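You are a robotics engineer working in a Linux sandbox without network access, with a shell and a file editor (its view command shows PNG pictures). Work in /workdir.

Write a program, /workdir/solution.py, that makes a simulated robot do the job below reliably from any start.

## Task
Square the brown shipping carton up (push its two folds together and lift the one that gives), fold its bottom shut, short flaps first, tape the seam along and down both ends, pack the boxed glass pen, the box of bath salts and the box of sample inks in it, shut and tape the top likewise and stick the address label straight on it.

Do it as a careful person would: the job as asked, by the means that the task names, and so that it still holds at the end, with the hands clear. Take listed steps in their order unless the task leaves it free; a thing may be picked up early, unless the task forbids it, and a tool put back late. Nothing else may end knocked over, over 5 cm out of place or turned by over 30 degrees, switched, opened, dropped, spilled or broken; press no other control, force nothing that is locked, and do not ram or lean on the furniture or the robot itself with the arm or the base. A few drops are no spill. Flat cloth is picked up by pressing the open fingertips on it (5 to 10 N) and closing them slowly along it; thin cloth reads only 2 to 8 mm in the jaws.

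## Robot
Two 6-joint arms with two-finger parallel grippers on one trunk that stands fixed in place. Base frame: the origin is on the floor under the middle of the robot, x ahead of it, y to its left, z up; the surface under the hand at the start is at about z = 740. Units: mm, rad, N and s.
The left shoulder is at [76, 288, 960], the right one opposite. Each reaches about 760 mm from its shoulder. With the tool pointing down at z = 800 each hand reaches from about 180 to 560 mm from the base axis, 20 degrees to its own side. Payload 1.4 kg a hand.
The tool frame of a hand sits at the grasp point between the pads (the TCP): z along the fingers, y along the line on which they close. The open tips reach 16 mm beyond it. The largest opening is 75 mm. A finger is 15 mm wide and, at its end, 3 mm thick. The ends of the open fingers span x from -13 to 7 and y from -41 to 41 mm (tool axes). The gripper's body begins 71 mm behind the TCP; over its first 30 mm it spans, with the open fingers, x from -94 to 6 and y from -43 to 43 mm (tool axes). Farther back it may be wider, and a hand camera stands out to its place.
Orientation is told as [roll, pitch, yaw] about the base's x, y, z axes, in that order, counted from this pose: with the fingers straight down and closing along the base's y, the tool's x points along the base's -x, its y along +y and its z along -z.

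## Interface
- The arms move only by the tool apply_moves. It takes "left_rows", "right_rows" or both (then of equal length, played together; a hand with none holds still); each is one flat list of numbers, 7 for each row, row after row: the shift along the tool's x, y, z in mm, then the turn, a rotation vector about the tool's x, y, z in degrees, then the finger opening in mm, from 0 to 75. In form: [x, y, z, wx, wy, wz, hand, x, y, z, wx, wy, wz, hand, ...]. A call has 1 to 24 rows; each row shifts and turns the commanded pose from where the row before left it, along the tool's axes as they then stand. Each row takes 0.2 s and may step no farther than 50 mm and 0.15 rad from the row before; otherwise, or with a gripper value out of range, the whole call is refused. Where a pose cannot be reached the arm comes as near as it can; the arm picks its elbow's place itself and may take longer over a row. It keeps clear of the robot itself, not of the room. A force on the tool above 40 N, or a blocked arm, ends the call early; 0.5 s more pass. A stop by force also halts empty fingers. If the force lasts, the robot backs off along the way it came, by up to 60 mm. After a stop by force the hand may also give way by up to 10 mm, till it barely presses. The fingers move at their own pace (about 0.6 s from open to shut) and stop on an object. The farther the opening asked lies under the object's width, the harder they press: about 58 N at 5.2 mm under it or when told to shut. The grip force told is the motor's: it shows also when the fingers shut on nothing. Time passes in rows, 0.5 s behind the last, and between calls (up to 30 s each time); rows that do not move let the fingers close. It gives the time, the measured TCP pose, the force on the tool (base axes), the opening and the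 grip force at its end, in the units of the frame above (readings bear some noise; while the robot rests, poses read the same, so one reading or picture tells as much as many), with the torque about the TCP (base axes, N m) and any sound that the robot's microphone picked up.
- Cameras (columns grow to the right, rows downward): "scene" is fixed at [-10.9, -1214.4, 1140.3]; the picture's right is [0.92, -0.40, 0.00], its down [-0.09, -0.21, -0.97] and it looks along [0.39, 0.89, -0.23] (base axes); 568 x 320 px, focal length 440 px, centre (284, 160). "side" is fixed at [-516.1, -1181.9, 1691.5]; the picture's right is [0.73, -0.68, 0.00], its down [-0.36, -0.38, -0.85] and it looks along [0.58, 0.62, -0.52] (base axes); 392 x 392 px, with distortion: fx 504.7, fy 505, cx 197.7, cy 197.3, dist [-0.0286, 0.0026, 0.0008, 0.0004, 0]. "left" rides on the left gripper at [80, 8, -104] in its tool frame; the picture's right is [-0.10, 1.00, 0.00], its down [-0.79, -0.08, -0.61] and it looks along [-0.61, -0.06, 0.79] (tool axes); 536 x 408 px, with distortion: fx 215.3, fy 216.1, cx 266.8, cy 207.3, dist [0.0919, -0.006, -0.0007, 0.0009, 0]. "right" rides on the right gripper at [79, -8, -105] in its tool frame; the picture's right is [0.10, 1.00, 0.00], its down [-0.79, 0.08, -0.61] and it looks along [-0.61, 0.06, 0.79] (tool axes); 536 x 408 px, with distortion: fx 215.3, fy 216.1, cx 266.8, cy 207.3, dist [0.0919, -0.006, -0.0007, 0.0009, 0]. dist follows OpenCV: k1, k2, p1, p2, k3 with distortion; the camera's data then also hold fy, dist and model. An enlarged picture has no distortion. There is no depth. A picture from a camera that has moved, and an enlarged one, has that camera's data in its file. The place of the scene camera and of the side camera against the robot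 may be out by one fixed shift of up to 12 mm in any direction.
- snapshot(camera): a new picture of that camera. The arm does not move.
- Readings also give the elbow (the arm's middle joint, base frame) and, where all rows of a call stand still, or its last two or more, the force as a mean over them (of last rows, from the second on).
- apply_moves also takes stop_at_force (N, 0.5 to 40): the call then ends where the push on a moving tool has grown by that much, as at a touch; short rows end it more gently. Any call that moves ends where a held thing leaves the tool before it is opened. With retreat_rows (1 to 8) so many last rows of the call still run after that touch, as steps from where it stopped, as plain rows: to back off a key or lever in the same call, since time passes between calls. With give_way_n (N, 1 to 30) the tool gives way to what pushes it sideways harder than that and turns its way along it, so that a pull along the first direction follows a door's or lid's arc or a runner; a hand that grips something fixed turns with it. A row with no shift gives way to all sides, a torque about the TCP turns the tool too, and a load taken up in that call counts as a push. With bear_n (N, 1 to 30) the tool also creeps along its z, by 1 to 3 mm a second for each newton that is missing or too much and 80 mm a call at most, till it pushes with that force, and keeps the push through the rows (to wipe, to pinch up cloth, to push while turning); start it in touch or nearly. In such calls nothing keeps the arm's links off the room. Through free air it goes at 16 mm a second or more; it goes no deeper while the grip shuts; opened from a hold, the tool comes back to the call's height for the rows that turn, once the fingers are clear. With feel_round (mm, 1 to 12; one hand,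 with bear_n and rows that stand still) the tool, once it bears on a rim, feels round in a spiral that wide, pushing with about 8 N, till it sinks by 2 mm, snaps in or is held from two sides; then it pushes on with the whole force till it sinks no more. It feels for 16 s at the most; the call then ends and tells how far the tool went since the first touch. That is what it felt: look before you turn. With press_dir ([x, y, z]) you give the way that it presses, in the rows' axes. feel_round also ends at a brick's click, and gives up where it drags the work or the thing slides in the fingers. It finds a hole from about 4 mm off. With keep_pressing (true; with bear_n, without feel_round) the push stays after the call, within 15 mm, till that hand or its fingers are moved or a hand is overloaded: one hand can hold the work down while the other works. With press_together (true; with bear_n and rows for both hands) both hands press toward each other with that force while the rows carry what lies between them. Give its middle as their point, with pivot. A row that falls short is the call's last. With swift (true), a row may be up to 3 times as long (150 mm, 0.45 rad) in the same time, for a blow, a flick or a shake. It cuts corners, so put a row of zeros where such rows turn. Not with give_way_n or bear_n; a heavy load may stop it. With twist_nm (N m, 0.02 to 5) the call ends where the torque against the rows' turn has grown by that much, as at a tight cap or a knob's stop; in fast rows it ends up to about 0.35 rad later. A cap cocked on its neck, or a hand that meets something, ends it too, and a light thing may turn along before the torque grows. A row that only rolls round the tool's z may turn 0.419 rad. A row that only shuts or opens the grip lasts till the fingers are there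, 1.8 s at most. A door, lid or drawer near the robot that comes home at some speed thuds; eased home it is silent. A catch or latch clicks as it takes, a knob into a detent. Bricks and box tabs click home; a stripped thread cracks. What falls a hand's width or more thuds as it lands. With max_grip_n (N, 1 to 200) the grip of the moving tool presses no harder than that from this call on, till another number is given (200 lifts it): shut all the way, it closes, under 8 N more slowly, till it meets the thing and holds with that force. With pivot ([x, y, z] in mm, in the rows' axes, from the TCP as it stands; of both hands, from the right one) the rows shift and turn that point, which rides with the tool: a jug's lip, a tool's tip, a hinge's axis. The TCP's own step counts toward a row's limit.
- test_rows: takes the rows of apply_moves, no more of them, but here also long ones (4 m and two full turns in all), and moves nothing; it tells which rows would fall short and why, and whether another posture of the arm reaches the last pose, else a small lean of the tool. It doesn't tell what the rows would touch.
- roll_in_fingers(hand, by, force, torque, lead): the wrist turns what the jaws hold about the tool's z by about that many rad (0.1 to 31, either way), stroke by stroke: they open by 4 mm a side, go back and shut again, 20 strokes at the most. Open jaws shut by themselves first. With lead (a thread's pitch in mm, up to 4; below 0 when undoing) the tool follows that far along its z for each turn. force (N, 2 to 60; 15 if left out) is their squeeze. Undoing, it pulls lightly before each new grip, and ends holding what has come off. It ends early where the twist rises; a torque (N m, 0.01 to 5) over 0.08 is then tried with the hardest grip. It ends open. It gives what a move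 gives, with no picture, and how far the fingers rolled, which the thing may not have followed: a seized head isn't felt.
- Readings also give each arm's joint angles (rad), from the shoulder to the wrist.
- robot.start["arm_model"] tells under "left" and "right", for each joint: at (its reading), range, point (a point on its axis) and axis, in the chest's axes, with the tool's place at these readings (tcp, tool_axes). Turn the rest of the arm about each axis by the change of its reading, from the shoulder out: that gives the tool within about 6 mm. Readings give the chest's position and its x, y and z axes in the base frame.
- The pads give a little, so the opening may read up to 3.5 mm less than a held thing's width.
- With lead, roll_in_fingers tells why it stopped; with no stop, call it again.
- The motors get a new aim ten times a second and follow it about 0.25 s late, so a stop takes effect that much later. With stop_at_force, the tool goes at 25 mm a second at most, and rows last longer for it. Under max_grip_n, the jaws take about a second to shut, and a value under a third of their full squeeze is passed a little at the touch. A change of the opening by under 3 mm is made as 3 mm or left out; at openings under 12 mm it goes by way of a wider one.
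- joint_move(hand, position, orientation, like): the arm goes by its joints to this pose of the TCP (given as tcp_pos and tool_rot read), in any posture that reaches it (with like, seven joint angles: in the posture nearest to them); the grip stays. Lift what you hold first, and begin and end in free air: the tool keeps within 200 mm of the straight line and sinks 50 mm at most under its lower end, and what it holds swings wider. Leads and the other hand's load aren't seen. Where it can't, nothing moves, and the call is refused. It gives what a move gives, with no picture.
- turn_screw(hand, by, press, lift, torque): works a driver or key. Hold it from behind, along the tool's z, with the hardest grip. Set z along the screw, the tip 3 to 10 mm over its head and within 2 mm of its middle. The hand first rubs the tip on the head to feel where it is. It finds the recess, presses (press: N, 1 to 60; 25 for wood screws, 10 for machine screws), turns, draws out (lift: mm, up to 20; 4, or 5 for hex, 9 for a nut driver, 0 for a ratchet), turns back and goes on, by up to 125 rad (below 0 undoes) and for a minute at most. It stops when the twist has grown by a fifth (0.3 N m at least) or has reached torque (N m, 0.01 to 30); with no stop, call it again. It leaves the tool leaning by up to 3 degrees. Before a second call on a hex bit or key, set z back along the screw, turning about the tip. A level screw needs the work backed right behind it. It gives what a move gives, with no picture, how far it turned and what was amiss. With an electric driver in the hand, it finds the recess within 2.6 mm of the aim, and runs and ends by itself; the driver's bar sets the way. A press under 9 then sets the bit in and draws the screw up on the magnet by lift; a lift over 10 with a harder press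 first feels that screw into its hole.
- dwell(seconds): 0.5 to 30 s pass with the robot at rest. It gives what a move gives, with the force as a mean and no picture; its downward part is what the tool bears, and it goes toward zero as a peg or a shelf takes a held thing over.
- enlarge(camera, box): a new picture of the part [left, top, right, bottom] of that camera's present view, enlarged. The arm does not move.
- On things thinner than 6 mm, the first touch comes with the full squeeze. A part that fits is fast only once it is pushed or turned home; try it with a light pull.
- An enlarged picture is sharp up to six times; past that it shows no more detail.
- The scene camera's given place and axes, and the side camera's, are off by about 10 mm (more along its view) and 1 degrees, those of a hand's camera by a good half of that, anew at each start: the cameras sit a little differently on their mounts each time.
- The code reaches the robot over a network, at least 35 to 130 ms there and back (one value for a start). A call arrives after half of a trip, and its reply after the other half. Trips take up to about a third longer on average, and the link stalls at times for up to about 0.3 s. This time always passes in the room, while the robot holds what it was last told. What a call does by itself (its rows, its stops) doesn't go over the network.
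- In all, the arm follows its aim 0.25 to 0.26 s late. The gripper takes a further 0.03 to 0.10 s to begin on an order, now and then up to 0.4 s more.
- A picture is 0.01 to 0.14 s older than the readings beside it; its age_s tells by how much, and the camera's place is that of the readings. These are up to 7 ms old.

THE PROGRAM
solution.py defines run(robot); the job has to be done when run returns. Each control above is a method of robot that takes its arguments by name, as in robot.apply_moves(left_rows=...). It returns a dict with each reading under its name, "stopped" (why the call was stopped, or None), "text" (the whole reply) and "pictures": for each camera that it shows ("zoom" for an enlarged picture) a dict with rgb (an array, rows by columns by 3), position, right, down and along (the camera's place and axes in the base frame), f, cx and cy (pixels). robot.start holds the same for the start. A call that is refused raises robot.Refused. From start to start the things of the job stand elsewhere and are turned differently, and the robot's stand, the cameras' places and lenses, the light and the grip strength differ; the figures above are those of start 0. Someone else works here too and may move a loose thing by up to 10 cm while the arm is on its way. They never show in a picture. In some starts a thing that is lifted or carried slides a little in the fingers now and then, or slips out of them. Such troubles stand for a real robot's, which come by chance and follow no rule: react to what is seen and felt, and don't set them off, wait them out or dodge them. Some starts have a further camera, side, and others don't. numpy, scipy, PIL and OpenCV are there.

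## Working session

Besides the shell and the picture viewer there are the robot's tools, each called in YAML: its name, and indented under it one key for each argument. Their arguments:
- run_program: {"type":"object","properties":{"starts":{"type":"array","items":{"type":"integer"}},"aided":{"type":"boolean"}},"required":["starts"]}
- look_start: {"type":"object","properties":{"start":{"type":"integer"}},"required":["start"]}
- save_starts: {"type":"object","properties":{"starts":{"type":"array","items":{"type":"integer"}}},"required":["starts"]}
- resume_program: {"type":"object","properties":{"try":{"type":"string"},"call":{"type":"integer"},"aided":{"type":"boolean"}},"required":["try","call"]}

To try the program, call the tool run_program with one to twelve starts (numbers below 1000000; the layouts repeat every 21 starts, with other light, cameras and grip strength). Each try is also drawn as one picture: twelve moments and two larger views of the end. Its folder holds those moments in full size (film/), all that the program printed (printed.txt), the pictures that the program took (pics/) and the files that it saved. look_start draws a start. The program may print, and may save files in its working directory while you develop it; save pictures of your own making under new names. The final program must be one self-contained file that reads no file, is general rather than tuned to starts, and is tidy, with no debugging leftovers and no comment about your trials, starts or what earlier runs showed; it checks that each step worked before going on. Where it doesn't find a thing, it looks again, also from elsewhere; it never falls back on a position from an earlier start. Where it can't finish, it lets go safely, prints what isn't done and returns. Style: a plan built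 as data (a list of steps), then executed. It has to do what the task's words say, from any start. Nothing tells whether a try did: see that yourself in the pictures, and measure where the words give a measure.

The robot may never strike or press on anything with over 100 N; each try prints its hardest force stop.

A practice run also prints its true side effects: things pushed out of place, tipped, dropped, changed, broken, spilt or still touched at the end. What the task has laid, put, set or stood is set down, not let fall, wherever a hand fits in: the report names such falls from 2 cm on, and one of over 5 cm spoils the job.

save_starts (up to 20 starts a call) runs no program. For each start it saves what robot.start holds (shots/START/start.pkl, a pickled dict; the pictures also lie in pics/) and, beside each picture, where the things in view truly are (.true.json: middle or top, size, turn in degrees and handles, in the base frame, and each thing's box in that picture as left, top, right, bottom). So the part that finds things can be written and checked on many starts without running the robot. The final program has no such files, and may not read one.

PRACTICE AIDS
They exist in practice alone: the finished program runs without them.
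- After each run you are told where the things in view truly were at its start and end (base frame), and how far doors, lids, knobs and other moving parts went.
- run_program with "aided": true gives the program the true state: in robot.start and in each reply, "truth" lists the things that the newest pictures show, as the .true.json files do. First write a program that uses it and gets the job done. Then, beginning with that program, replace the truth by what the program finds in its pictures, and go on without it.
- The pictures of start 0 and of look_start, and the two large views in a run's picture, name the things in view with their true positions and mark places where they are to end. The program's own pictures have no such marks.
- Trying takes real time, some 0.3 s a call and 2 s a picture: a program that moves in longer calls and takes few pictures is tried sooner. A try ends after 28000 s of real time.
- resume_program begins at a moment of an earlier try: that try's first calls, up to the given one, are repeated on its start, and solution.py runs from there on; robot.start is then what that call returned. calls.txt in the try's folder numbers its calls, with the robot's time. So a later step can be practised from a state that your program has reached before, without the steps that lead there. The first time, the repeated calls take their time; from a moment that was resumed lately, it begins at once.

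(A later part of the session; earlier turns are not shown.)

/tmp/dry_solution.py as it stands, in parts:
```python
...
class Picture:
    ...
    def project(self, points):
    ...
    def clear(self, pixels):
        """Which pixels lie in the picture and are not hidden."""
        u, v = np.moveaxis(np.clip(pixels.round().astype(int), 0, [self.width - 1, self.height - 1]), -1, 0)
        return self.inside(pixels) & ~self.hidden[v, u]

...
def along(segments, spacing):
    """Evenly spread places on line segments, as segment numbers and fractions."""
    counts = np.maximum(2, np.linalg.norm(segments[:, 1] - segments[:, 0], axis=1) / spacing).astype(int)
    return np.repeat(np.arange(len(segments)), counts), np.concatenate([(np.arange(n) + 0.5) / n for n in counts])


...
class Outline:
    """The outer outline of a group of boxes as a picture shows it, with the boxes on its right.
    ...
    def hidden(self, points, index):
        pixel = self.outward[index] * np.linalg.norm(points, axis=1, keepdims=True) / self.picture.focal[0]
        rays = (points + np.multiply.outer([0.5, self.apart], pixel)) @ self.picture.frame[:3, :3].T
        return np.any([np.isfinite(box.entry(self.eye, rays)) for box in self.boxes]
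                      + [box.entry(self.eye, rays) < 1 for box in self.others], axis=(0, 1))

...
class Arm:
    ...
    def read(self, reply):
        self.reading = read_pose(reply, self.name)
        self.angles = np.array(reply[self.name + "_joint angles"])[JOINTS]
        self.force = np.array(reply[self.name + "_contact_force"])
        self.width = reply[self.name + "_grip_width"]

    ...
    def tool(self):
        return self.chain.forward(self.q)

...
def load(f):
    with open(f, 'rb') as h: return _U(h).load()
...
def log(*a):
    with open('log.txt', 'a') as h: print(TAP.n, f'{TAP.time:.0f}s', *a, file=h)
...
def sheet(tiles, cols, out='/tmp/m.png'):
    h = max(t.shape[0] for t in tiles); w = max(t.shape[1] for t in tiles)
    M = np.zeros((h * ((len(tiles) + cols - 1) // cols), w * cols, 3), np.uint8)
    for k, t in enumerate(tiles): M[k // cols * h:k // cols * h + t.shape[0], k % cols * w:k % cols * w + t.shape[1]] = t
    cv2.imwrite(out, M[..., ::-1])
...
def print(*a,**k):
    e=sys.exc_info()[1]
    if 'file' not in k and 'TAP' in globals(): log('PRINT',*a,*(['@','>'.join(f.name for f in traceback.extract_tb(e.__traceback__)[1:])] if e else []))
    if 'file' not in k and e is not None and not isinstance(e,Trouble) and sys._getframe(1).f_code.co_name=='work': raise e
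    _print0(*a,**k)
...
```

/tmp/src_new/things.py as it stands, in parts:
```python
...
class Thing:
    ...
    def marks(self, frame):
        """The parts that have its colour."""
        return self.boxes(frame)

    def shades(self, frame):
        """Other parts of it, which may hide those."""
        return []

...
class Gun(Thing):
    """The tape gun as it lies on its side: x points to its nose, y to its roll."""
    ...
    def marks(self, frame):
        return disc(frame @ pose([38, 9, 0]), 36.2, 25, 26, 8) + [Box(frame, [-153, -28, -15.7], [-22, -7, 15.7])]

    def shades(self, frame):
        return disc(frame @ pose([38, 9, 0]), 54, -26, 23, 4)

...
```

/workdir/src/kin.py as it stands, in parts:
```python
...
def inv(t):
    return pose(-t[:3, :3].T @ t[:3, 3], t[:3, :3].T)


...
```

View /tmp/m1.png

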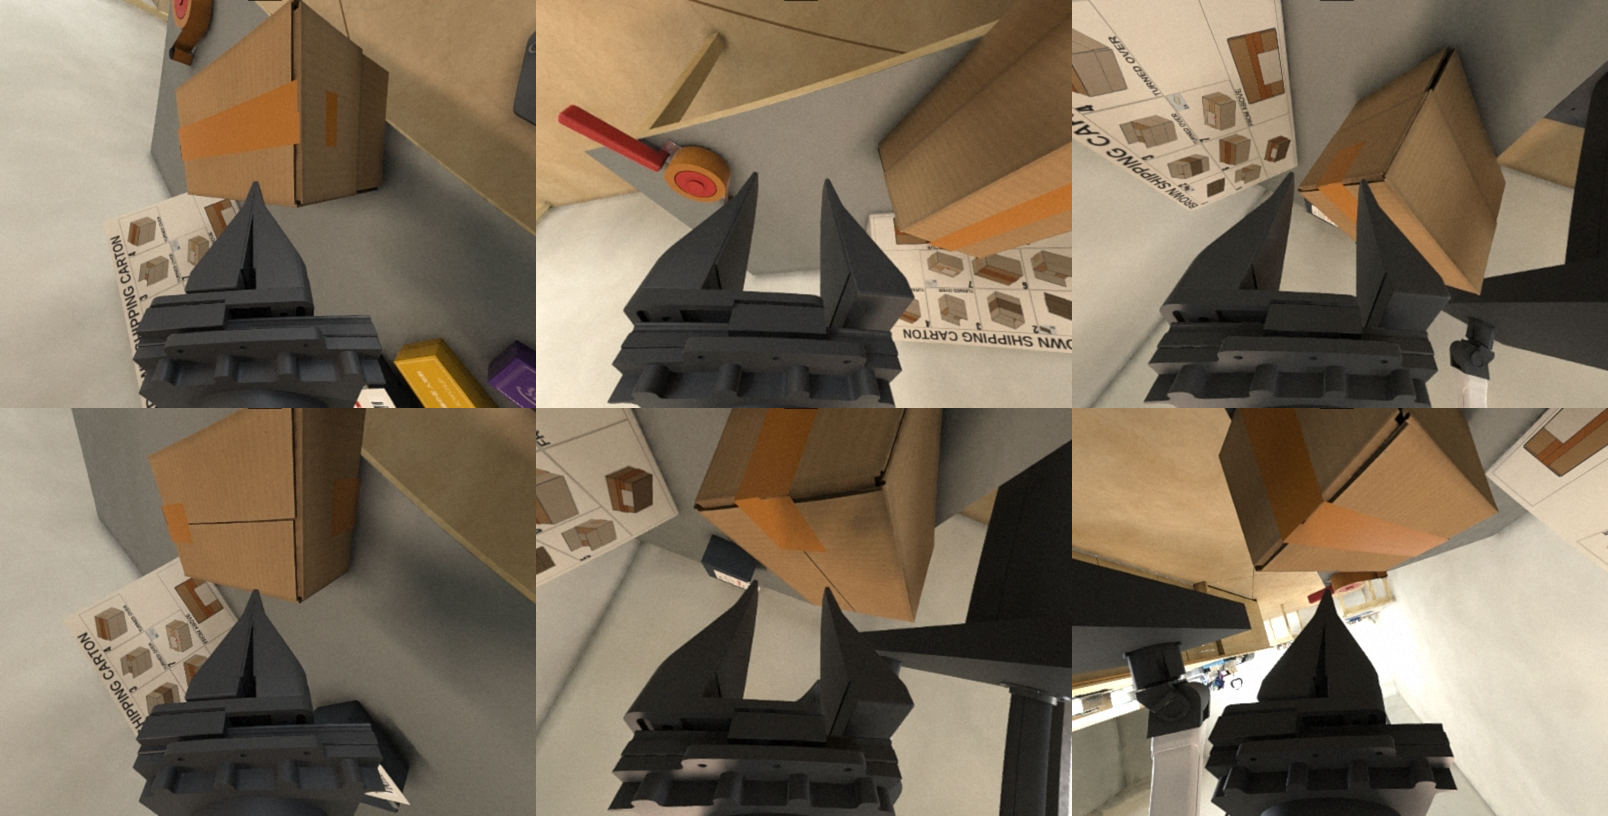

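```bash
cd /workdir && sed -n '/STEP 19 /,/taped True/p' runs/106_start200/log.txt | sed 's/| \[.*//' | cut -c1-150; echo; sed -n '/STEP 19 /,/taped True/p' runs/106_start215/log.txt | cut -c1-190 | head -48
```

```text
846 1406s STEP 19 tape the top
855 1422s   relook 1 tape gun [ 390.6 -676.7] 24 err [  1.7 -10.    2.9] 0.4 tilt 0 BAD
866 1432s   grasp0 tape gun [-0.5  0.7  0.3] [-0.1 -1.1  0.2] w 22.0 true-old [-5.1  7.5 -1.5] 0
868 1434s   grasp tape gun [-0.3  0.1 -0.7] [-0.1 -0.9  0.1] w 22.0 true-old [-7.1  8.2 -4.4] 0
871 1442s   grasp tape gun unseen w 22.0 true-old [-2.5  2.5 -7.3] 94
877 1450s   . arrived l[-2.3  0.3 -0. ] r[ 2.7  2.5 11.9] 
880 1456s   . roller [138.5, -52.0, 90.0, 0.0, 0.0] [145.7, 7.1, -41.8] l[-9.   1.9 -4.9] r[ 4.2  0.6 11.4] 
883 1459s   . roller [130.5, -52.0, 90.0, 0.0, 0.0] [136.8, 6.9, -44.3] l[-7.1  1.3 -4.1] r[3.7 0.1 8.8] 
884 1461s   >>  ['heard: rip']
884 1461s   . roller [130.5, -44.0, 90.0, -5.0, 0.0] [129.2, 4.1, -40.2] l[-7.1  1.3 -4.1] r[1.4 1.9 3.9] 
885 1463s   >>  ['heard: rip']
885 1463s   . roller [130.5, -14.0, 90.0, -5.0, 0.0] [129.2, 3.2, -10.7] l[-7.1  1.3 -4.1] r[1.3 1.5 3.3] 
886 1464s   . roller [130.5, -4.0, 90.0, -5.0, 0.0] [129.3, 3.3, 0.3] l[-7.1  1.3 -4.1] r[1.1 1.5 4.4] 
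887 1465s   . roller [130.5, 0.0, 90.0, -5.0, 0.0] [127.9, 3.5, 5.3] l[-7.1  1.3 -4.1] r[0.7 2.7 5.3] 
888 1466s   . roller [130.5, 4.0, 90.0, -5.0, 0.0] [81.5, 4.1, 19.7] l[-7.1  1.3 -4.1] r[-15.6  26.6  11.1] 
889 1469s   >>  ['heard: rip']
889 1469s   . roller [50.0, 12.0, 70.0, -0.9, -6.0] [50.3, 7.6, 18.9] l[-7.1  1.3 -4.1] r[1.9 2.9 7.2] 
893 1479s   >>  ['heard: snap']
893 1479s   . roller [-100.0, 12.0, 36.0, -0.9, -6.0] [-105.8, 9.5, 18.2] l[-0.5 -0.9 -0.1] r[0.7 4.6 9.8] 
896 1484s   . arrived l[ 0.2 -1.  -0.3] r[1.1 4.2 8.9] 
897 1486s   . braced l[-2.9  2.5 -3.7] r[1.1 4.2 8.9] 
898 1487s   . roller [-108.0, 12.0, 36.0, -1.8, -4.5] [-118.1, 11.5, 18.6] l[-3.1  2.6 -4.8] r[-1.2  8.3 10.5] 
899 1488s   . roller [-113.0, 12.0, 36.0, -1.8, -4.5] [-139.2, 9.7, -2.6] l[-3.7  2.7 -5.3] r[-6.1 13.4 -3.2] 
900 1490s   . roller [-130.5, -8.0, 36.0, 1.0, 0.0] [-136.9, 6.5, -5.7] l[-3.7  2.7 -5.3] r[1.1 3.5 7. ] 
901 1491s   . roller [-130.5, -14.0, 36.0, 1.0, 0.0] [-136.4, 7.7, -9.2] l[-3.7  2.7 -5.3] r[ 2.   2.8 10.2] 
902 1493s   . roller [-130.5, -24.0, 36.0, 5.0, 0.0] [-133.6, 7.2, -17.2] l[-3.2  2.3 -4.1] r[ 2.8  1.9 10.6] 
903 1495s   . roller [-130.5, -48.0, 36.0, 5.0, 0.0] [-133.9, 6.6, -41.5] l[-3.2  2.3 -4.1] r[ 2.1  1.5 10.5] 
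904 1496s   . roller [-130.5, -48.0, 46.0, 3.0, 0.0] [-134.8, 7.8, -42.2] l[-3.5  2.1 -3.9] r[1.8 3.2 8.4] 
905 1497s   . roller [-132.4, -48.0, 52.0, 3.0, 0.0] [-136.8, 8.0, -41.1] l[-3.5  2.1 -3.9] r[1.4 3.5 8.9] 
906 1498s   . roller [-134.8, -48.0, 58.0, 3.0, 0.0] [-139.2, 10.1, -39.0] l[-3.5  2.1 -3.9] r[ 2.2  4.2 10.7] 
907 1500s   . roller [-142.8, -48.0, 58.0, 0.0, 0.0] [-145.9, 6.3, -43.8] l[-3.5  2.1 -3.9] r[1.5 2.5 5.5] 
911 1507s   . roller [-170.5, -48.0, 72.0, 0.0, 0.0] [-172.3, 9.2, -39.3] l[-0.7  1.3 -0.1] r[2.  2.6 9.5] 
912 1508s   . roller [-210.5, -48.0, 72.0, 0.0, 0.0] [-210.6, 4.0, -45.2] l[-0.7  1.3 -0.1] r[1.2 0.2 3.3] 
913 1510s   . roller [-260.5, -48.0, 72.0, 0.0, 0.0] [-261.0, 5.0, -44.6] l[-0.7  1.3 -0.1] r[1.9 0.5 3.9] 
917 1520s   grasp tape gun [5.  0.2 2.1] [-0.1 -1.3  0.1] w 22.0 true-old [-2.2  8.3 -4.5] 2
923 1526s   relook 1 tape gun [ 389.2 -678.3] 25 err [  2.  -10.9   2.8] 0.8 tilt 0 BAD
927 1532s   seen [449.5, -165.9, 41.0] up1.00 c90.7 [90,90,90,90] [90,90,90,90] cpu1
927 1532s   true [450.8, -165.4, 40.6] up1.00 c90.8 [90,90,90,90] [90,92,90,92] 
947 1558s   taped False
951 1564s   seen [449.5, -165.0, 41.1] up1.00 c91.1 [90,90,90,90] [90,90,90,90] cpu1
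951 1564s   true [450.8, -165.4, 40.6] up1.00 c90.8 [90,90,90,90] [90,92,90,92] 
957 1578s   relook 1 tape gun [ 388.9 -678.3] 25 err [  1.6 -10.8   2.9] 1.0 tilt 0 BAD
963 1584s   grasp0 tape gun [ 1.1 -0.7 -0.8] [-0.1 -1.1 -0. ] w 22.0 true-old [-4.3 11.2 -1.5] 0
965 1586s   grasp tape gun [-0.4 -0.2 -2.2] [-0.1 -1.8  0.2] w 22.0 true-old [-5.8  9.8 -0.6] 1
968 1594s   grasp tape gun [-0.7 -0.2  0.2] [-0.1 -0.7  0.1] w 22.0 true-old [-2.4 -0.2 -3.9] 91
974 1602s   . arrived l[-0.7 -2.3  1.8] r[ 2.   3.3 10.6] 
977 1608s   . roller [138.5, -52.0, 90.0, 0.0, 0.0] [144.1, 7.4, -43.4] l[-14.   11.4  -3.4] r[ 3.3  1.3 10. ] 
981 1612s   . roller [130.5, -52.0, 90.0, 0.0, 0.0] [136.4, 4.6, -45.6] l[-13.7  11.1  -3.7] r[ 2.9 -0.8  7.5] 
982 1614s   >>  ['heard: rip']
982 1614s   . roller [130.5, -44.0, 90.0, -5.0, 0.0] [128.6, 3.6, -40.2] l[-13.7  11.1  -3.7] r[-0.3  2.6  4.1] 
983 1616s   >>  ['heard: rip']
983 1616s   . roller [130.5, -14.0, 90.0, -5.0, 0.0] [128.4, 2.7, -9.2] l[-13.7  11.1  -3.7] r[-0.7  2.4  5.1] 
984 1617s   . roller [130.5, -4.0, 90.0, -5.0, 0.0] [128.5, 2.7, 2.0] l[-13.7  11.1  -3.7] r[-0.4  2.3  6.2] 
985 1618s   >>  ['heard: rip']
985 1618s   . roller [130.5, 0.0, 90.0, -5.0, 0.0] [86.3, 3.5, 15.8] l[-13.7  11.1  -3.7] r[-15.   23.2  11.5] 
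986 1620s   >>  ['heard: rip']
986 1620s   . roller [50.0, 12.0, 70.0, -0.9, -6.0] [47.0, 3.8, 16.0] l[-13.4  10.7  -3.5] r[-1.7  2.7  4.5] 
990 1631s   >>  ['heard: rip, rip, rip, rip']
990 1631s   . roller [-100.0, 12.0, 36.0, -0.9, -6.0] [-106.6, 6.4, 14.1] l[-2.7  0.3 -1.6] r[-1.4  4.1  5.3] 
993 1636s   . arrived l[ 0.  -0.4  0.1] r[-1.4  4.2  5.2] 
994 1638s   . braced l[-3.9  2.2 -4.3] r[-1.4  4.2  5.2] 
995 1639s   . roller [-108.0, 12.0, 36.0, -1.8, -4.5] [-119.6, 9.5, 14.4] l[-4.   2.1 -4.3] r[-3.5  7.5  6.8] 
996 1640s   . roller [-113.0, 12.0, 36.0, -1.8, -4.5] [-137.0, 5.0, -7.0] l[-4.1  2.1 -4.2] r[-7.7 10.2 -8.8] 
997 1642s   . roller [-130.5, -8.0, 36.0, 1.0, 0.0] [-135.2, 3.4, -6.4] l[-4.1  2.1 -4.2] r[-0.3  1.   5.6] 
998 1644s   >>  ['heard: rip']
998 1644s   . roller [-130.5, -18.0, 36.0, 5.0, 0.0] [-131.6, 3.1, -11.2] l[-3.9  1.9 -4.2] r[ 1.  -0.4  9.2] 
999 1646s   >>  ['heard: rip']
999 1646s   . roller [-130.5, -48.0, 36.0, 5.0, 0.0] [-131.7, 2.5, -41.9] l[-3.9  1.9 -4.2] r[ 0.6 -0.1  8.1] 
1000 1647s   . roller [-130.5, -48.0, 46.0, 3.0, 0.0] [-133.4, 5.8, -41.3] l[-4.1  1.7 -4. ] r[0.9 1.4 8.9] 
1001 1648s   >>  ['heard: snap']
1001 1648s   . roller [-132.4, -48.0, 52.0, 3.0, 0.0] [-134.9, 6.0, -39.9] l[-4.1  1.7 -4. ] r[-0.5  2.7  8.8] 
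1002 1650s   . roller [-140.4, -48.0, 52.0, 0.0, 0.0] [-143.2, 4.5, -43.2] l[-3.4  2.5 -4. ] r[-0.1  1.7  6. ] 
1009 1665s   grasp tape gun [-0.1 -0.1 -0.5] [-0.1 -0.5  0.2] w 22.0 true-old [-6.1  9.9 -3.2] 2
1017 1673s   relook 1 tape gun [ 390.3 -681. ] 26 err [  1.  -10.3   2.1] 0.7 tilt 0 BAD
1022 1685s   seen [450.0, -165.5, 41.0] up1.00 c91.3 [90,90,90,90] [90,90,90,90] cpu1
1022 1685s   true [450.8, -165.6, 40.5] up1.00 c90.8 [90,90,90,90] [90,92,90,92] 
1030 1700s   taped True

761 1237s STEP 19 tape the top
767 1250s   relook 1 tape gun [ 328.7 -714. ] 27 err [ 2.1 -4.7  3.2] 0.2 tilt 0 
776 1259s   grasp0 tape gun [ 1.9 -1.  -0.7] [-0.2 -1.4 -0.2] w 21.8 true-old [-2.5  3.2 -1.9] 0
778 1261s   grasp tape gun [-0.4 -0.1 -0.4] [-0.1 -0.7  0.1] w 21.8 true-old [-3.7  2.2 -2.8] 1
781 1269s   grasp tape gun [ -3.5  -0.1 -11.8] [ -0.1 -11.2   0.5] w 21.8 true-old [-1.4 -3.2 -2.6] 92
786 1277s   . arrived l[-0.1  0.1 -0.6] r[3.4 2.5 5.2] | [445.3, -169.6, 42.2] up1.00 c89.8 [90,90,90,90] [53,91,53,87]
789 1282s   . roller [138.5, -52.0, 90.0, 0.0, 0.0] [144.5, 8.3, -44.3] l[-4.2  1.1 -5.9] r[4.7 2.2 9.1] | [445.3, -169.6, 42.2] up1.00 c89.8 [90,90,90,90] [90,91,90,90]
794 1287s   . roller [130.5, -52.0, 90.0, 0.0, 0.0] [135.0, 6.0, -45.0] l[-0.1 -1.3 -6.4] r[3.9 1.4 8. ] | [445.3, -169.6, 42.2] up1.00 c89.8 [90,90,90,90] [90,91,90,90]
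795 1289s   . roller [130.5, -44.0, 90.0, -5.0, 0.0] [120.7, 3.5, -43.0] l[-0.1 -1.3 -6.4] r[-1.7  7.   0.2] | [445.2, -169.6, 42.2] up1.00 c89.8 [90,90,90,90] [90,91,90,90]
796 1291s   . roller [130.5, -44.0, 90.0, -6.5, 0.0] [119.6, 2.3, -41.1] l[-0.1 -1.3 -6.4] r[-2.5  7.3  2. ] | [445.2, -169.6, 42.2] up1.00 c89.8 [90,90,90,90] [90,91,90,90]
797 1293s   . roller [130.5, -44.0, 90.0, -8.0, 0.0] [96.9, -4.0, -45.7] l[ 0.3 -1.7 -5.8] r[-13.   14.6  -6. ] | [428.0, -155.3, 40.4] up1.00 c89.8 [90,90,90,90] [90,91,90,90]
797 1293s PRINT tape the top: the tape does not stick @ tape>tape>stick
807 1309s   grasp tape gun [ 2.3 -0.7  5.5] [-0.1  5.1  0.1] w 21.8 true-old [ 1.2  5.5 -5.4] 12
813 1316s   relook 0 tape gun [ 335.1 -706.6] 27 err [ 3.9 -4.   3.7] 0.2 tilt 0 
817 1323s   seen [391.3, -114.5, 38.3] up1.00 c89.1 [90,90,90,90] [52,90,53,85] cpu2
817 1323s   true [390.2, -113.4, 38.2] up1.00 c89.8 [90,90,90,90] [53,91,53,87] 
837 1350s   taped False
844 1366s   . arrived l[2.1 0.3 0.2] r[ 0.  -0.3  0.3] | [390.2, -113.5, 38.2] up1.00 c89.8 [90,90,90,90] [53,91,53,87]
845 1367s   . borne 0.0 [0.0, 0.0, 0.0] [0.0, 0.0, 0.0] l[-1.   4.5 -4.8] r[ 0.3 -0.3  0. ] | [391.2, -114.2, 38.3] up1.00 c89.8 [90,90,90,90] [53,91,53,87]
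846 1368s   . borne 0.0 [0.3, -0.4, 0.1] [-0.0, 0.0, 0.0] l[-0.8  5.  -5.8] r[0.1 0.5 0. ] | [391.2, -114.2, 38.3] up1.00 c89.8 [90,90,90,90] [53,91,53,87]
847 1369s   . borne 0.0 [0.7, -0.8, 0.4] [0.0, -0.0, 0.0] l[-0.   4.6 -5.2] r[0.1 0.5 0. ] | [391.2, -114.2, 38.3] up1.00 c89.8 [90,90,90,90] [53,91,53,87]
848 1370s   . borne 0.5 [0.9, -1.2, 0.6] [0.0, -0.0, 0.0] l[2.1 3.  1.5] r[ 1.3 -1.6 -1.1] | [400.7, -126.4, 37.9] up1.00 c89.8 [90,90,90,90] [53,91,53,87]
849 1371s   . borne 1.0 [1.0, -1.3, 0.6] [-0.2, 0.2, 0.0] l[1.8 3.  0.1] r[ 0.4 -1.3 -2.1] | [408.3, -135.8, 37.8] up1.00 c89.8 [90,90,90,90] [53,91,53,87]
850 1372s   . borne 1.5 [1.1, -1.4, 0.6] [-0.3, 0.4, 0.0] l[ 2.9  4.1 -0. ] r[ 0.7 -1.3 -2.5] | [416.3, -145.8, 37.5] up1.00 c89.8 [90,90,90,90] [53,91,53,87]
851 1373s   . borne 2.0 [1.2, -1.5, 0.6] [-0.4, 0.5, 0.0] l[2.8 3.7 0.1] r[-0.3 -1.5 -4.6] | [424.3, -155.9, 37.6] up1.00 c89.8 [90,90,90,90] [53,91,53,87]
852 1374s   . borne 2.5 [1.3, -1.6, 0.6] [-0.5, 0.7, 0.2] l[ 3.7  5.1 -0.8] r[-0.4 -0.9 -2.3] | [432.0, -164.9, 38.0] up1.00 c89.8 [90,90,90,90] [53,91,53,87]
853 1375s   . borne 3.0 [1.5, -1.8, 0.6] [-0.6, 0.7, 0.2] l[ 3.7  4.7 -0.5] r[-0.5 -1.4 -3.1] | [440.9, -175.0, 38.0] up1.00 c89.8 [90,90,90,90] [53,91,53,87]
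853 1375s   . pushed l[ 3.7  4.7 -0.5] r[-0.5 -1.4 -3.1] | [440.9, -175.0, 38.0] up1.00 c89.8 [90,90,90,90] [53,91,53,87]
858 1383s   seen [441.4, -173.4, 38.3] up1.00 c90.2 [90,90,90,90] [53,90,54,85] cpu1
858 1383s   true [440.9, -175.0, 38.0] up1.00 c89.8 [90,90,90,90] [53,91,53,87] 
866 1394s   relook 1 tape gun [ 333.7 -707.3] 26 err [ 2.4 -4.   3.1] -0.0 tilt 0 
875 1403s   grasp0 tape gun [ 1.6 -0.1 -1. ] [-0.  -0.7 -0.1] w 21.8 true-old [-3.5  1.5 -1.8] 0
877 1405s   grasp tape gun [-0.2 -0.1 -0.4] [-0.1 -0.5 -0.1] w 21.8 true-old [-4.2  1.3 -3. ] 0
880 1413s   grasp tape gun [-0.9 -0.1  0. ] [-0.2 -0.7  0.1] w 21.8 true-old [-1.5 -3.  -2.5] 92
886 1421s   . arrived l[ 1.2 -0.1  1.6] r[ 3.   0.3 13. ] | [440.9, -175.1, 38.0] up1.00 c89.8 [90,90,90,90] [53,91,53,87]
889 1426s   . roller [138.5, -52.0, 90.0, 0.0, 0.0] [144.7, 5.3, -42.7] l[-4.   7.2 -6.4] r[ 2.9 -0.1 10.4] | [440.9, -175.1, 38.0] up1.00 c89.8 [90,90,90,90] [90,91,90,90]
893 1430s   . roller [130.5, -52.0, 90.0, 0.0, 0.0] [136.8, 5.5, -46.4] l[-3.2  6.1 -5.7] r[ 4.  -1.   6.5] | [440.9, -175.1, 38.0] up1.00 c89.8 [90,90,90,90] [90,91,90,90]
894 1432s   >>  ['heard: rip']
894 1432s   . roller [130.5, -44.0, 90.0, -5.0, 0.0] [125.6, 2.9, -41.0] l[-3.2  6.1 -5.7] r[-0.1  3.7  2.8] | [440.9, -175.1, 38.0] up1.00 c89.8 [90,90,90,90] [90,91,90,90]
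895 1434s   >>  ['heard: rip']
895 1434s   . roller [130.5, -14.0, 90.0, -5.0, 0.0] [125.3, 3.4, -8.8] l[-3.2  6.1 -5.7] r[-0.   4.6  5. ] | [440.9, -175.1, 38.0] up1.00 c89.8 [90,90,90,90] [90,91,90,90]
896 1435s   . roller [130.5, -4.0, 90.0, -5.0, 0.0] [125.4, 3.1, -0.3] l[-3.2  6.1 -5.7] r[-0.7  4.5  3.6] | [440.9, -175.1, 38.0] up1.00 c89.8 [90,90,90,90] [90,91,90,90]
897 1436s   >>  ['heard: rip']
897 1436s   . roller [130.5, 0.0, 90.0, -5.0, 0.0] [113.6, 6.4, 13.4] l[-3.2  6.1 -5.7] r[-4.  11.  12.6] | [440.9, -175.1, 38.0] up1.00 c89.8 [90,90,90,90] [90,91,90,90]
898 1440s   >>  ['heard: rip']
898 1440s   . roller [50.0, 12.0, 70.0, -0.9, -6.0] [44.2, 0.7, 12.2] l[-3.1  5.9 -5.6] r[-2.1  3.   0.6] | [440.9, -175.1, 38.0] up1.00 c89.8 [90,90,90,90] [90,91,90,90]
902 1450s   >>  ['heard: rip, rip, rip, rip']
902 1450s   . roller [-100.0, 12.0, 36.0, -0.9, -6.0] [-109.3, 4.7, 10.9] l[ 0.6  1.8 -0.9] r[-1.9  4.6  3.7] | [441.0, -175.1, 38.0] up1.00 c89.8 [90,90,90,90] [90,91,90,90]
```

```bash
cd /workdir && sed -n '/^class Gun/,/^class Label/p' src/things.py; grep -n "def gun_grasp" -A8 src/things.py; cat > /tmp/gv.py <<'EOF'
import sys
exec(open('/workdir/tools/lib.py').read())
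ims=[]; gun=Gun()
for f in sys.argv[1:]:
    f=glob.glob('/workdir/runs/'+f)[0]; c=load(f); d=os.path.dirname(os.path.dirname(f)); p=load(f'{d}/looks/{c["looks"][0]:04d}.pkl')
    im=cv2.resize(p.rgb.astype(np.uint8),None,fx=1.5,fy=1.5,interpolation=cv2.INTER_CUBIC)
    for g,col in ((c['before'],(0,255,0)),(c['found'],(0,0,255))):
        if g is None: continue
        o=Outline(p,gun.marks(p.tool@inv(g)),gun.shades(p.tool@inv(g)),3)
        idx,part=along(o.segments,2.0); pts=o.segments[idx,0]+part[:,None]*(o.segments[idx,1]-o.segments[idx,0]); px=p.project(pts[~o.hidden(pts,idx)]); px=px[p.clear(px)]
        for u in px: cv2.circle(im,tuple((1.5*u+.25).round().astype(int)),1,col,-1)
    ims.append(im)
sheet(ims,2)
EOF
python3 /tmp/gv.py 106_start215/cases/0778_grasp.pkl 106_start215/cases/0781_grasp.pkl 106_start200/cases/0325_grasp.pkl 106_start200/cases/0871_grasp.pkl
```

```text
class Gun(Thing):
    """The tape gun as it lies on its side: x points to its nose, y to its roll."""

    yaws = np.arange(0, 360, 15)

    def __init__(self):
        parts = [[[-153, -29, -16], [-15, -5, 16]], [[-12, -42, -29], [90, 58, 29]], [[90, -60, -29], [152, -18, 29]]]
        super().__init__("tape gun", "red", parts, 5.6, 22, 200)

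    def marks(self, frame):
        return disc(frame @ pose([38, 9, 0]), 36.2, 25, 26, 8) + [Box(frame, [-153, -28, -15.7], [-22, -7, 15.7])]

    def shades(self, frame):
        return disc(frame @ pose([38, 9, 0]), 54, -26, 23, 4)

    def balls(self):
        roll = [[39 + 33 * np.cos(a), 8 + 33 * np.sin(a), z, 22] for a in np.arange(8) * np.pi / 4 for z in (-10, 10)]
        nose = [[x, y, z, 15] for x, y in ((140, -48), (115, -28), (130, -25)) for z in (-16, 16)]
        return np.array(roll + nose + [[x, -17, 0, 17] for x in range(-138, -10, 20)], float)


def disc(frame, radius, low, high, count):
    """Boxes that together make a round slab."""
    half = radius * np.tan(np.pi / 2 / count)
    return [Box(nudged(frame, [0, 0, 180 * k / count]), [-radius, -half, low], [radius, half, high]) for k in range(count)]


class Label(Thing):
84:def gun_grasp(toward_nose, lean, roll=0.0):
85-    """A grasp of the gun's handle from above, with the hand's camera toward its nose or away from it."""
86-    if toward_nose:
87-        return pose([-34, -17, -8], rot(Y, lean) @ axes(-Z, X))
88-    return pose([-50 - 0.7 * abs(lean - 30), -17, -7 + abs(roll) / 8], rot(X, -roll) @ rot(Y, -lean) @ DOWN)
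89-
90-
91-def box_grasp(thing, flipped=False, lean=0.0, roll=0.0, off_centre=0.0, depth=15.0):
92-    """A grasp across a box from above, with the hand's camera toward its x or, flipped, away from it."""
```

View /tmp/m.png

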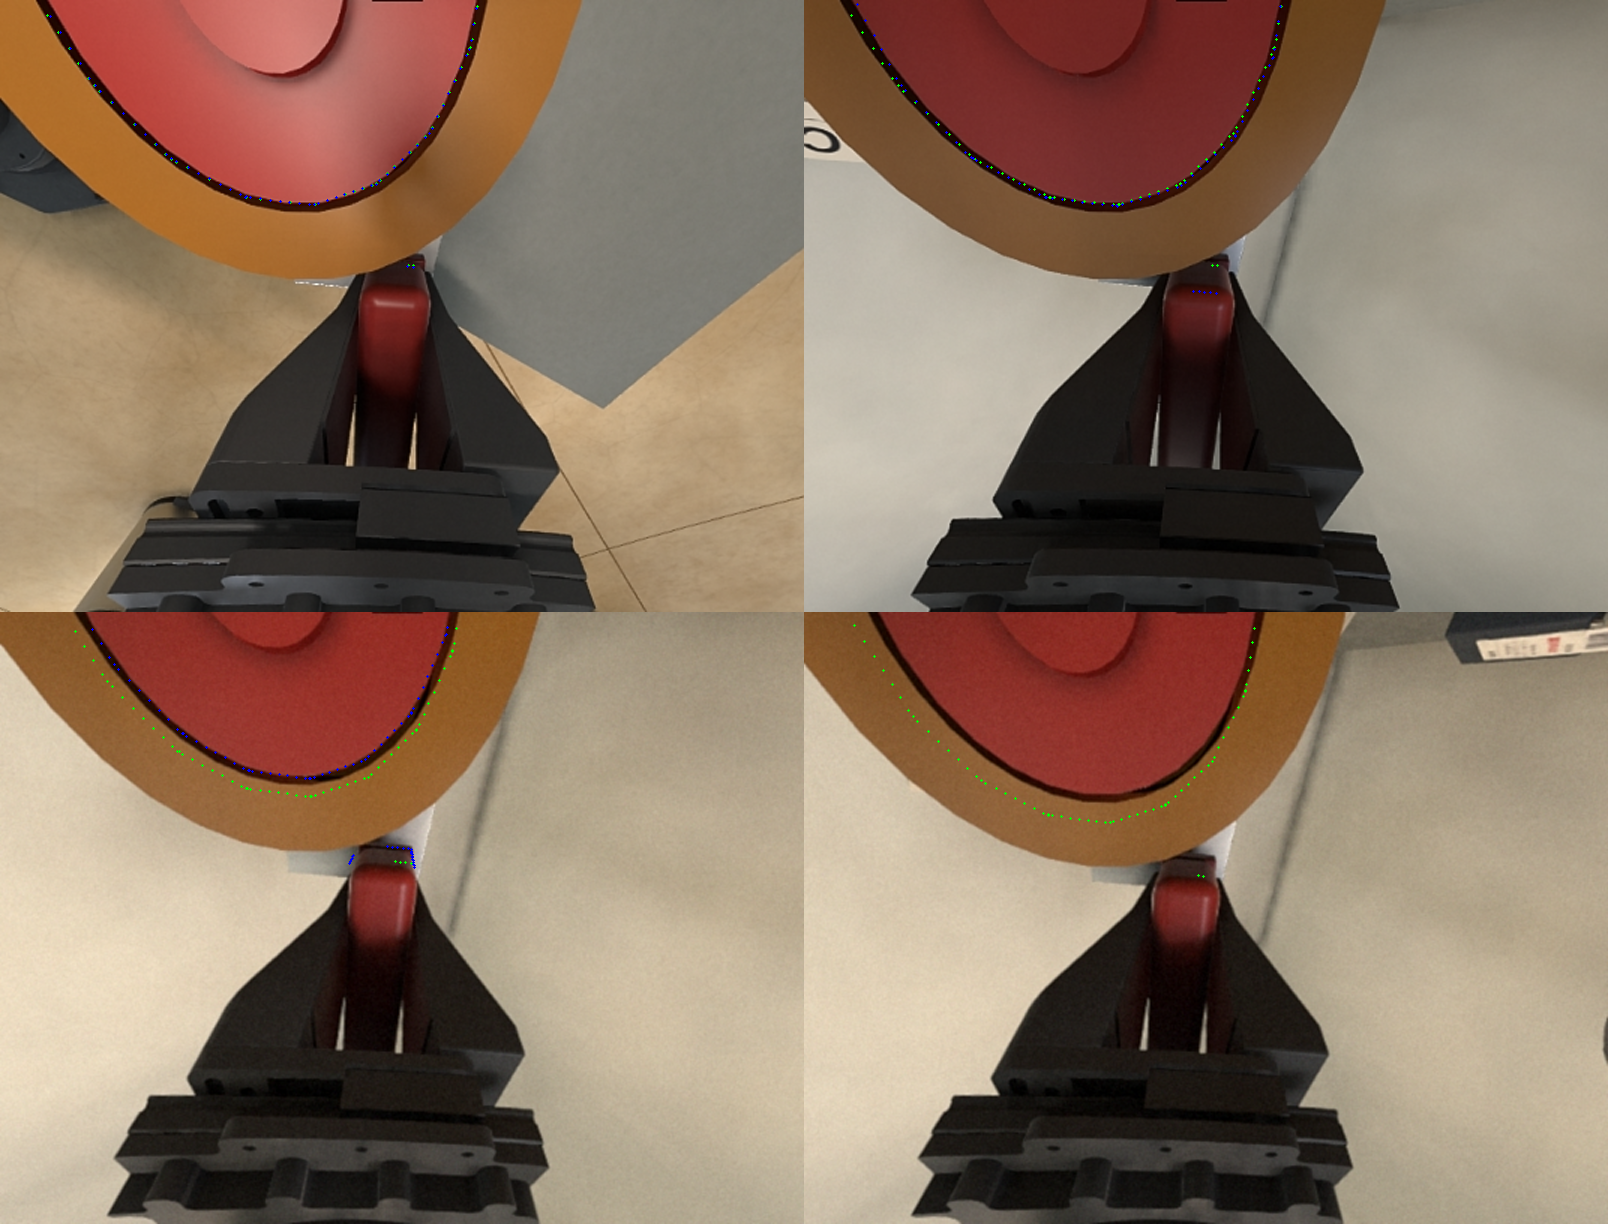

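```bash
cd /workdir && grep -h "  grasp0\? " runs/09[0-9]_*/log.txt runs/10[0-6]_*/log.txt | awk '{n[$3" "$4]++; if ($0 ~ /unseen/) u[$3" "$4]++} END {for (k in n) print k, n[k], u[k]+0}' | sort; python3 - <<'EOF'
import glob,re
for f in sorted(glob.glob('/workdir/runs/09[0-9]_*/log.txt')+glob.glob('/workdir/runs/10[0-6]_*/log.txt')):
    for l in open(f):
        if '  grasp ' in l or '  grasp0 ' in l:
            m=re.findall(r'\[([^\]]*)\]',l); v=[[float(x) for x in s.split()] for s in m]
            if 'unseen' in l or (' grasp ' in l and (max(map(abs,v[0]))>3.5 or max(map(abs,v[1]))>3.5)): print(f[14:26],re.sub(' +',' ',l.strip())[:130])
EOF
```

```text
grasp bath 71 0
grasp inks 82 0
grasp pen 70 0
grasp tape 243 5
grasp0 bath 75 3
grasp0 inks 90 5
grasp0 pen 86 15
grasp0 tape 130 19
097_start101 90 186s grasp0 pen unseen w 42.8 true-old [3.2 0.9 0.8] 0
097_start103 111 208s grasp0 tape gun unseen w 22.1 true-old [-5.8 -1.9 2.9] 0
097_start103 649 1137s grasp pen [1.4 0.2 5.5] [ 0. -0.1 -0.1] w 42.9 true-old [ 4.2 -0.3 -4.7] 26
097_start103 1070 1737s grasp tape gun [ 0.5 -0.6 0. ] [-0.1 -9.9 -0.1] w 21.8 true-old [-13.5 -1.2 -8.9] 8
097_start103 1197 1916s grasp tape gun unseen w 21.8 true-old [ 1. 1.4 -1.6] 95
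097_start65/ 94 221s grasp0 inks unseen w 50.9 true-old [-2. 6.5 1.8] 0
097_start65/ 139 283s grasp tape gun unseen w 21.7 true-old [ 3. -4.5 3.5] 1
097_start65/ 549 998s grasp0 pen unseen w 42.9 true-old [ 1.7 -1.2 -0.4] 0
097_start80/ 71 172s grasp0 inks unseen w 54.8 true-old [ 9. -2.2 2. ] 0
097_start80/ 90 200s grasp0 pen unseen w 43.2 true-old [-1.8 -2.3 -1.7] 0
097_start80/ 565 1041s grasp pen [ 0.1 -0. 4. ] [ 0. -1. 0.7] w 43.0 true-old [ 1.3 0.1 -6.7] 35
097_start80/ 593 1085s grasp0 bath salts unseen w 54.3 true-old [ 8.7 -2.3 1.8] 0
097_start80/ 830 1444s grasp0 tape gun unseen w 21.9 true-old [ 1.9 5.6 -1.3] 0
101_start105 111 223s grasp inks [0.5 0.2 3.8] [-0.1 -1.7 0.1] w 51.3 true-old [-9. 6.6 -0.5] 4
101_start105 579 1002s grasp0 pen unseen w 42.9 true-old [-10.9 0.2 1.1] 0
101_start105 919 1490s grasp tape gun unseen w 21.8 true-old [-2.9 -1.6 -1.2] 4
101_start107 89 182s grasp0 pen unseen w 43.2 true-old [-3.9 -0.3 -0.3] 0
101_start107 110 214s grasp0 tape gun unseen w 21.6 true-old [ 7.3 -0.9 0.6] 0
101_start107 436 760s grasp tape gun [ 6.7 -0.1 -3.8] [-0. -5. -0.] w 22.0 true-old [12.3 -1.1 -1.3] 1
101_start112 75 176s grasp inks [ 8.3 -1.1 11.7] [0.2 2.6 0.1] w 55.1 true-old [ -6.5 2.1 -11.6] 1
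101_start112 994 1642s grasp0 tape gun unseen w 21.9 true-old [-0.7 2. -1.2] 0
101_start122 410 751s grasp tape gun [3.7 0.5 0.7] [ 0. -1.5 0.2] w 21.8 true-old [ 2.4 3.3 -6.6] 92
101_start122 581 1069s grasp0 pen unseen w 42.9 true-old [ 4.1 -0.1 1.5] 0
101_start99/ 400 753s grasp0 tape gun unseen w 21.9 true-old [ 3.1 5.7 -2.6] 0
103_start126 144 267s grasp0 tape gun unseen w 21.9 true-old [2.6 1.4 1.8] 0
103_start126 484 899s grasp0 pen unseen w 42.9 true-old [-8.8 0.5 2.1] 0
103_start128 527 940s grasp0 pen unseen w 42.9 true-old [8.8 1.3 0.1] 0
103_start131 139 248s grasp0 tape gun unseen w 22.0 true-old [1.7 1.8 5.8] 9
103_start131 572 1003s grasp bath salts [7. 0.4 8.6] [-0. -5.3 -0. ] w 54.3 true-old [ 2.5 -7.5 -7.5] 21
103_start131 604 1049s grasp0 inks unseen w 51.7 true-old [ 4.2 -7.4 6.9] 1
103_start131 848 1405s grasp tape gun [ 0.7 -0.4 -4.2] [-0. -9.3 0.1] w 22.0 true-old [ 1. 0.3 -7.8] 4
103_start131 994 1647s grasp0 tape gun unseen w 22.0 true-old [-3.2 1.4 4.3] 9
103_start141 620 1124s grasp0 pen unseen w 43.0 true-old [-7.6 -1.1 3. ] 0
103_start141 670 1206s grasp0 bath salts unseen w 54.2 true-old [-3.9 2.1 2.3] 0
103_start141 894 1538s grasp0 tape gun unseen w 21.9 true-old [ 5.8 -0.6 -0.7] 0
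103_start145 384 713s grasp tape gun [11. 0.1 1.4] [-0. -4.4 0.2] w 21.9 true-old [ 8. 5.1 -3.6] 2
103_start145 601 1114s grasp0 pen unseen w 42.9 true-old [-1.5 1.3 2.7] 0
103_start145 769 1369s grasp inks [ 1.4 -0.1 4. ] [0.1 1.8 0.1] w 51.3 true-old [-5.3 -0.8 -2.5] 23
105_start200 74 175s grasp inks [2.3 0.1 3.8] [-0.1 -3.5 0.2] w 50.9 true-old [10.2 -2.7 -0.2] 3
105_start200 102 206s grasp0 tape gun unseen w 22.0 true-old [ 0.5 3.3 -1.6] 12
105_start200 859 1386s grasp0 tape gun unseen w 21.7 true-old [-7.4 4.7 11.8] 23
105_start200 888 1424s grasp tape gun [ 1.1 -0.5 3.6] [-0. -0.2 -0.1] w 22.0 true-old [-1. -0.1 -6.4] 95
105_start200 1051 1680s grasp0 tape gun unseen w 22.0 true-old [-7.1 7.4 4.7] 11
105_start207 535 938s grasp0 bath salts unseen w 54.2 true-old [-6.1 -2.1 -1.2] 0
105_start209 118 237s grasp0 tape gun unseen w 21.8 true-old [-1.3 1.3 1.7] 0
105_start209 524 950s grasp pen [-9. 0.5 1.3] [-0. 1.3 -0.5] w 42.9 true-old [1.5 3.1 1.9] 36
105_start211 556 979s grasp0 pen unseen w 42.9 true-old [7.7 2.2 3.5] 0
105_start213 451 838s grasp0 pen unseen w 43.0 true-old [-8.7 -2.2 1. ] 0
106_start200 102 209s grasp0 tape gun unseen w 21.7 true-old [-3.1 -2.2 0.3] 11
106_start200 325 600s grasp tape gun [ 2.6 -1.3 6.9] [0. 1. 0.1] w 22.0 true-old [ 0. 0.3 -7.7] 95
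106_start200 574 1008s grasp0 pen unseen w 42.9 true-old [ 6.4 -7.4 -2.9] 0
106_start200 871 1442s grasp tape gun unseen w 22.0 true-old [-2.5 2.5 -7.3] 94
106_start200 917 1520s grasp tape gun [5. 0.2 2.1] [-0.1 -1.3 0.1] w 22.0 true-old [-2.2 8.3 -4.5] 2
106_start200 1129 1852s grasp0 tape gun unseen w 22.0 true-old [-5.5 7.8 6. ] 10
106_start214 111 234s grasp0 pen unseen w 42.8 true-old [0.4 2.9 1.7] 0
106_start214 161 296s grasp0 tape gun unseen w 22.0 true-old [-5.4 -0.7 1.3] 0
106_start215 140 244s grasp0 tape gun unseen w 21.8 true-old [-3.4 2.2 4.8] 9
106_start215 599 1012s grasp0 inks unseen w 51.2 true-old [ 2.2 -5.1 4.8] 0
106_start215 781 1269s grasp tape gun [ -3.5 -0.1 -11.8] [ -0.1 -11.2 0.5] w 21.8 true-old [-1.4 -3.2 -2.6] 92
106_start215 807 1309s grasp tape gun [ 2.3 -0.7 5.5] [-0.1 5.1 0.1] w 21.8 true-old [ 1.2 5.5 -5.4] 12
106_start215 1039 1658s grasp0 tape gun unseen w 22.1 true-old [-8.9 3.4 2.2] 8
106_start216 66 162s grasp0 pen unseen w 42.9 true-old [4. 1.5 0.8] 0
106_start216 334 604s grasp0 tape gun unseen w 21.8 true-old [ 1.7 3.8 -0.9] 0
106_start216 525 936s grasp bath salts [0.1 0.1 5.5] [ 0. -1.1 -0.3] w 54.2 true-old [-1.8 -2.7 -5.4] 2
106_start217 165 278s grasp0 inks unseen w 51.3 true-old [0.3 3.3 4.1] 0
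106_start217 836 1366s grasp tape gun [-1.5 -0.3 -6.4] [-0. -5.6 0.1] w 21.7 true-old [ 3.8 4.8 -2.6] 0
106_start217 882 1446s grasp tape gun unseen w 21.7 true-old [ 6.2 4.7 -4.1] 6
```

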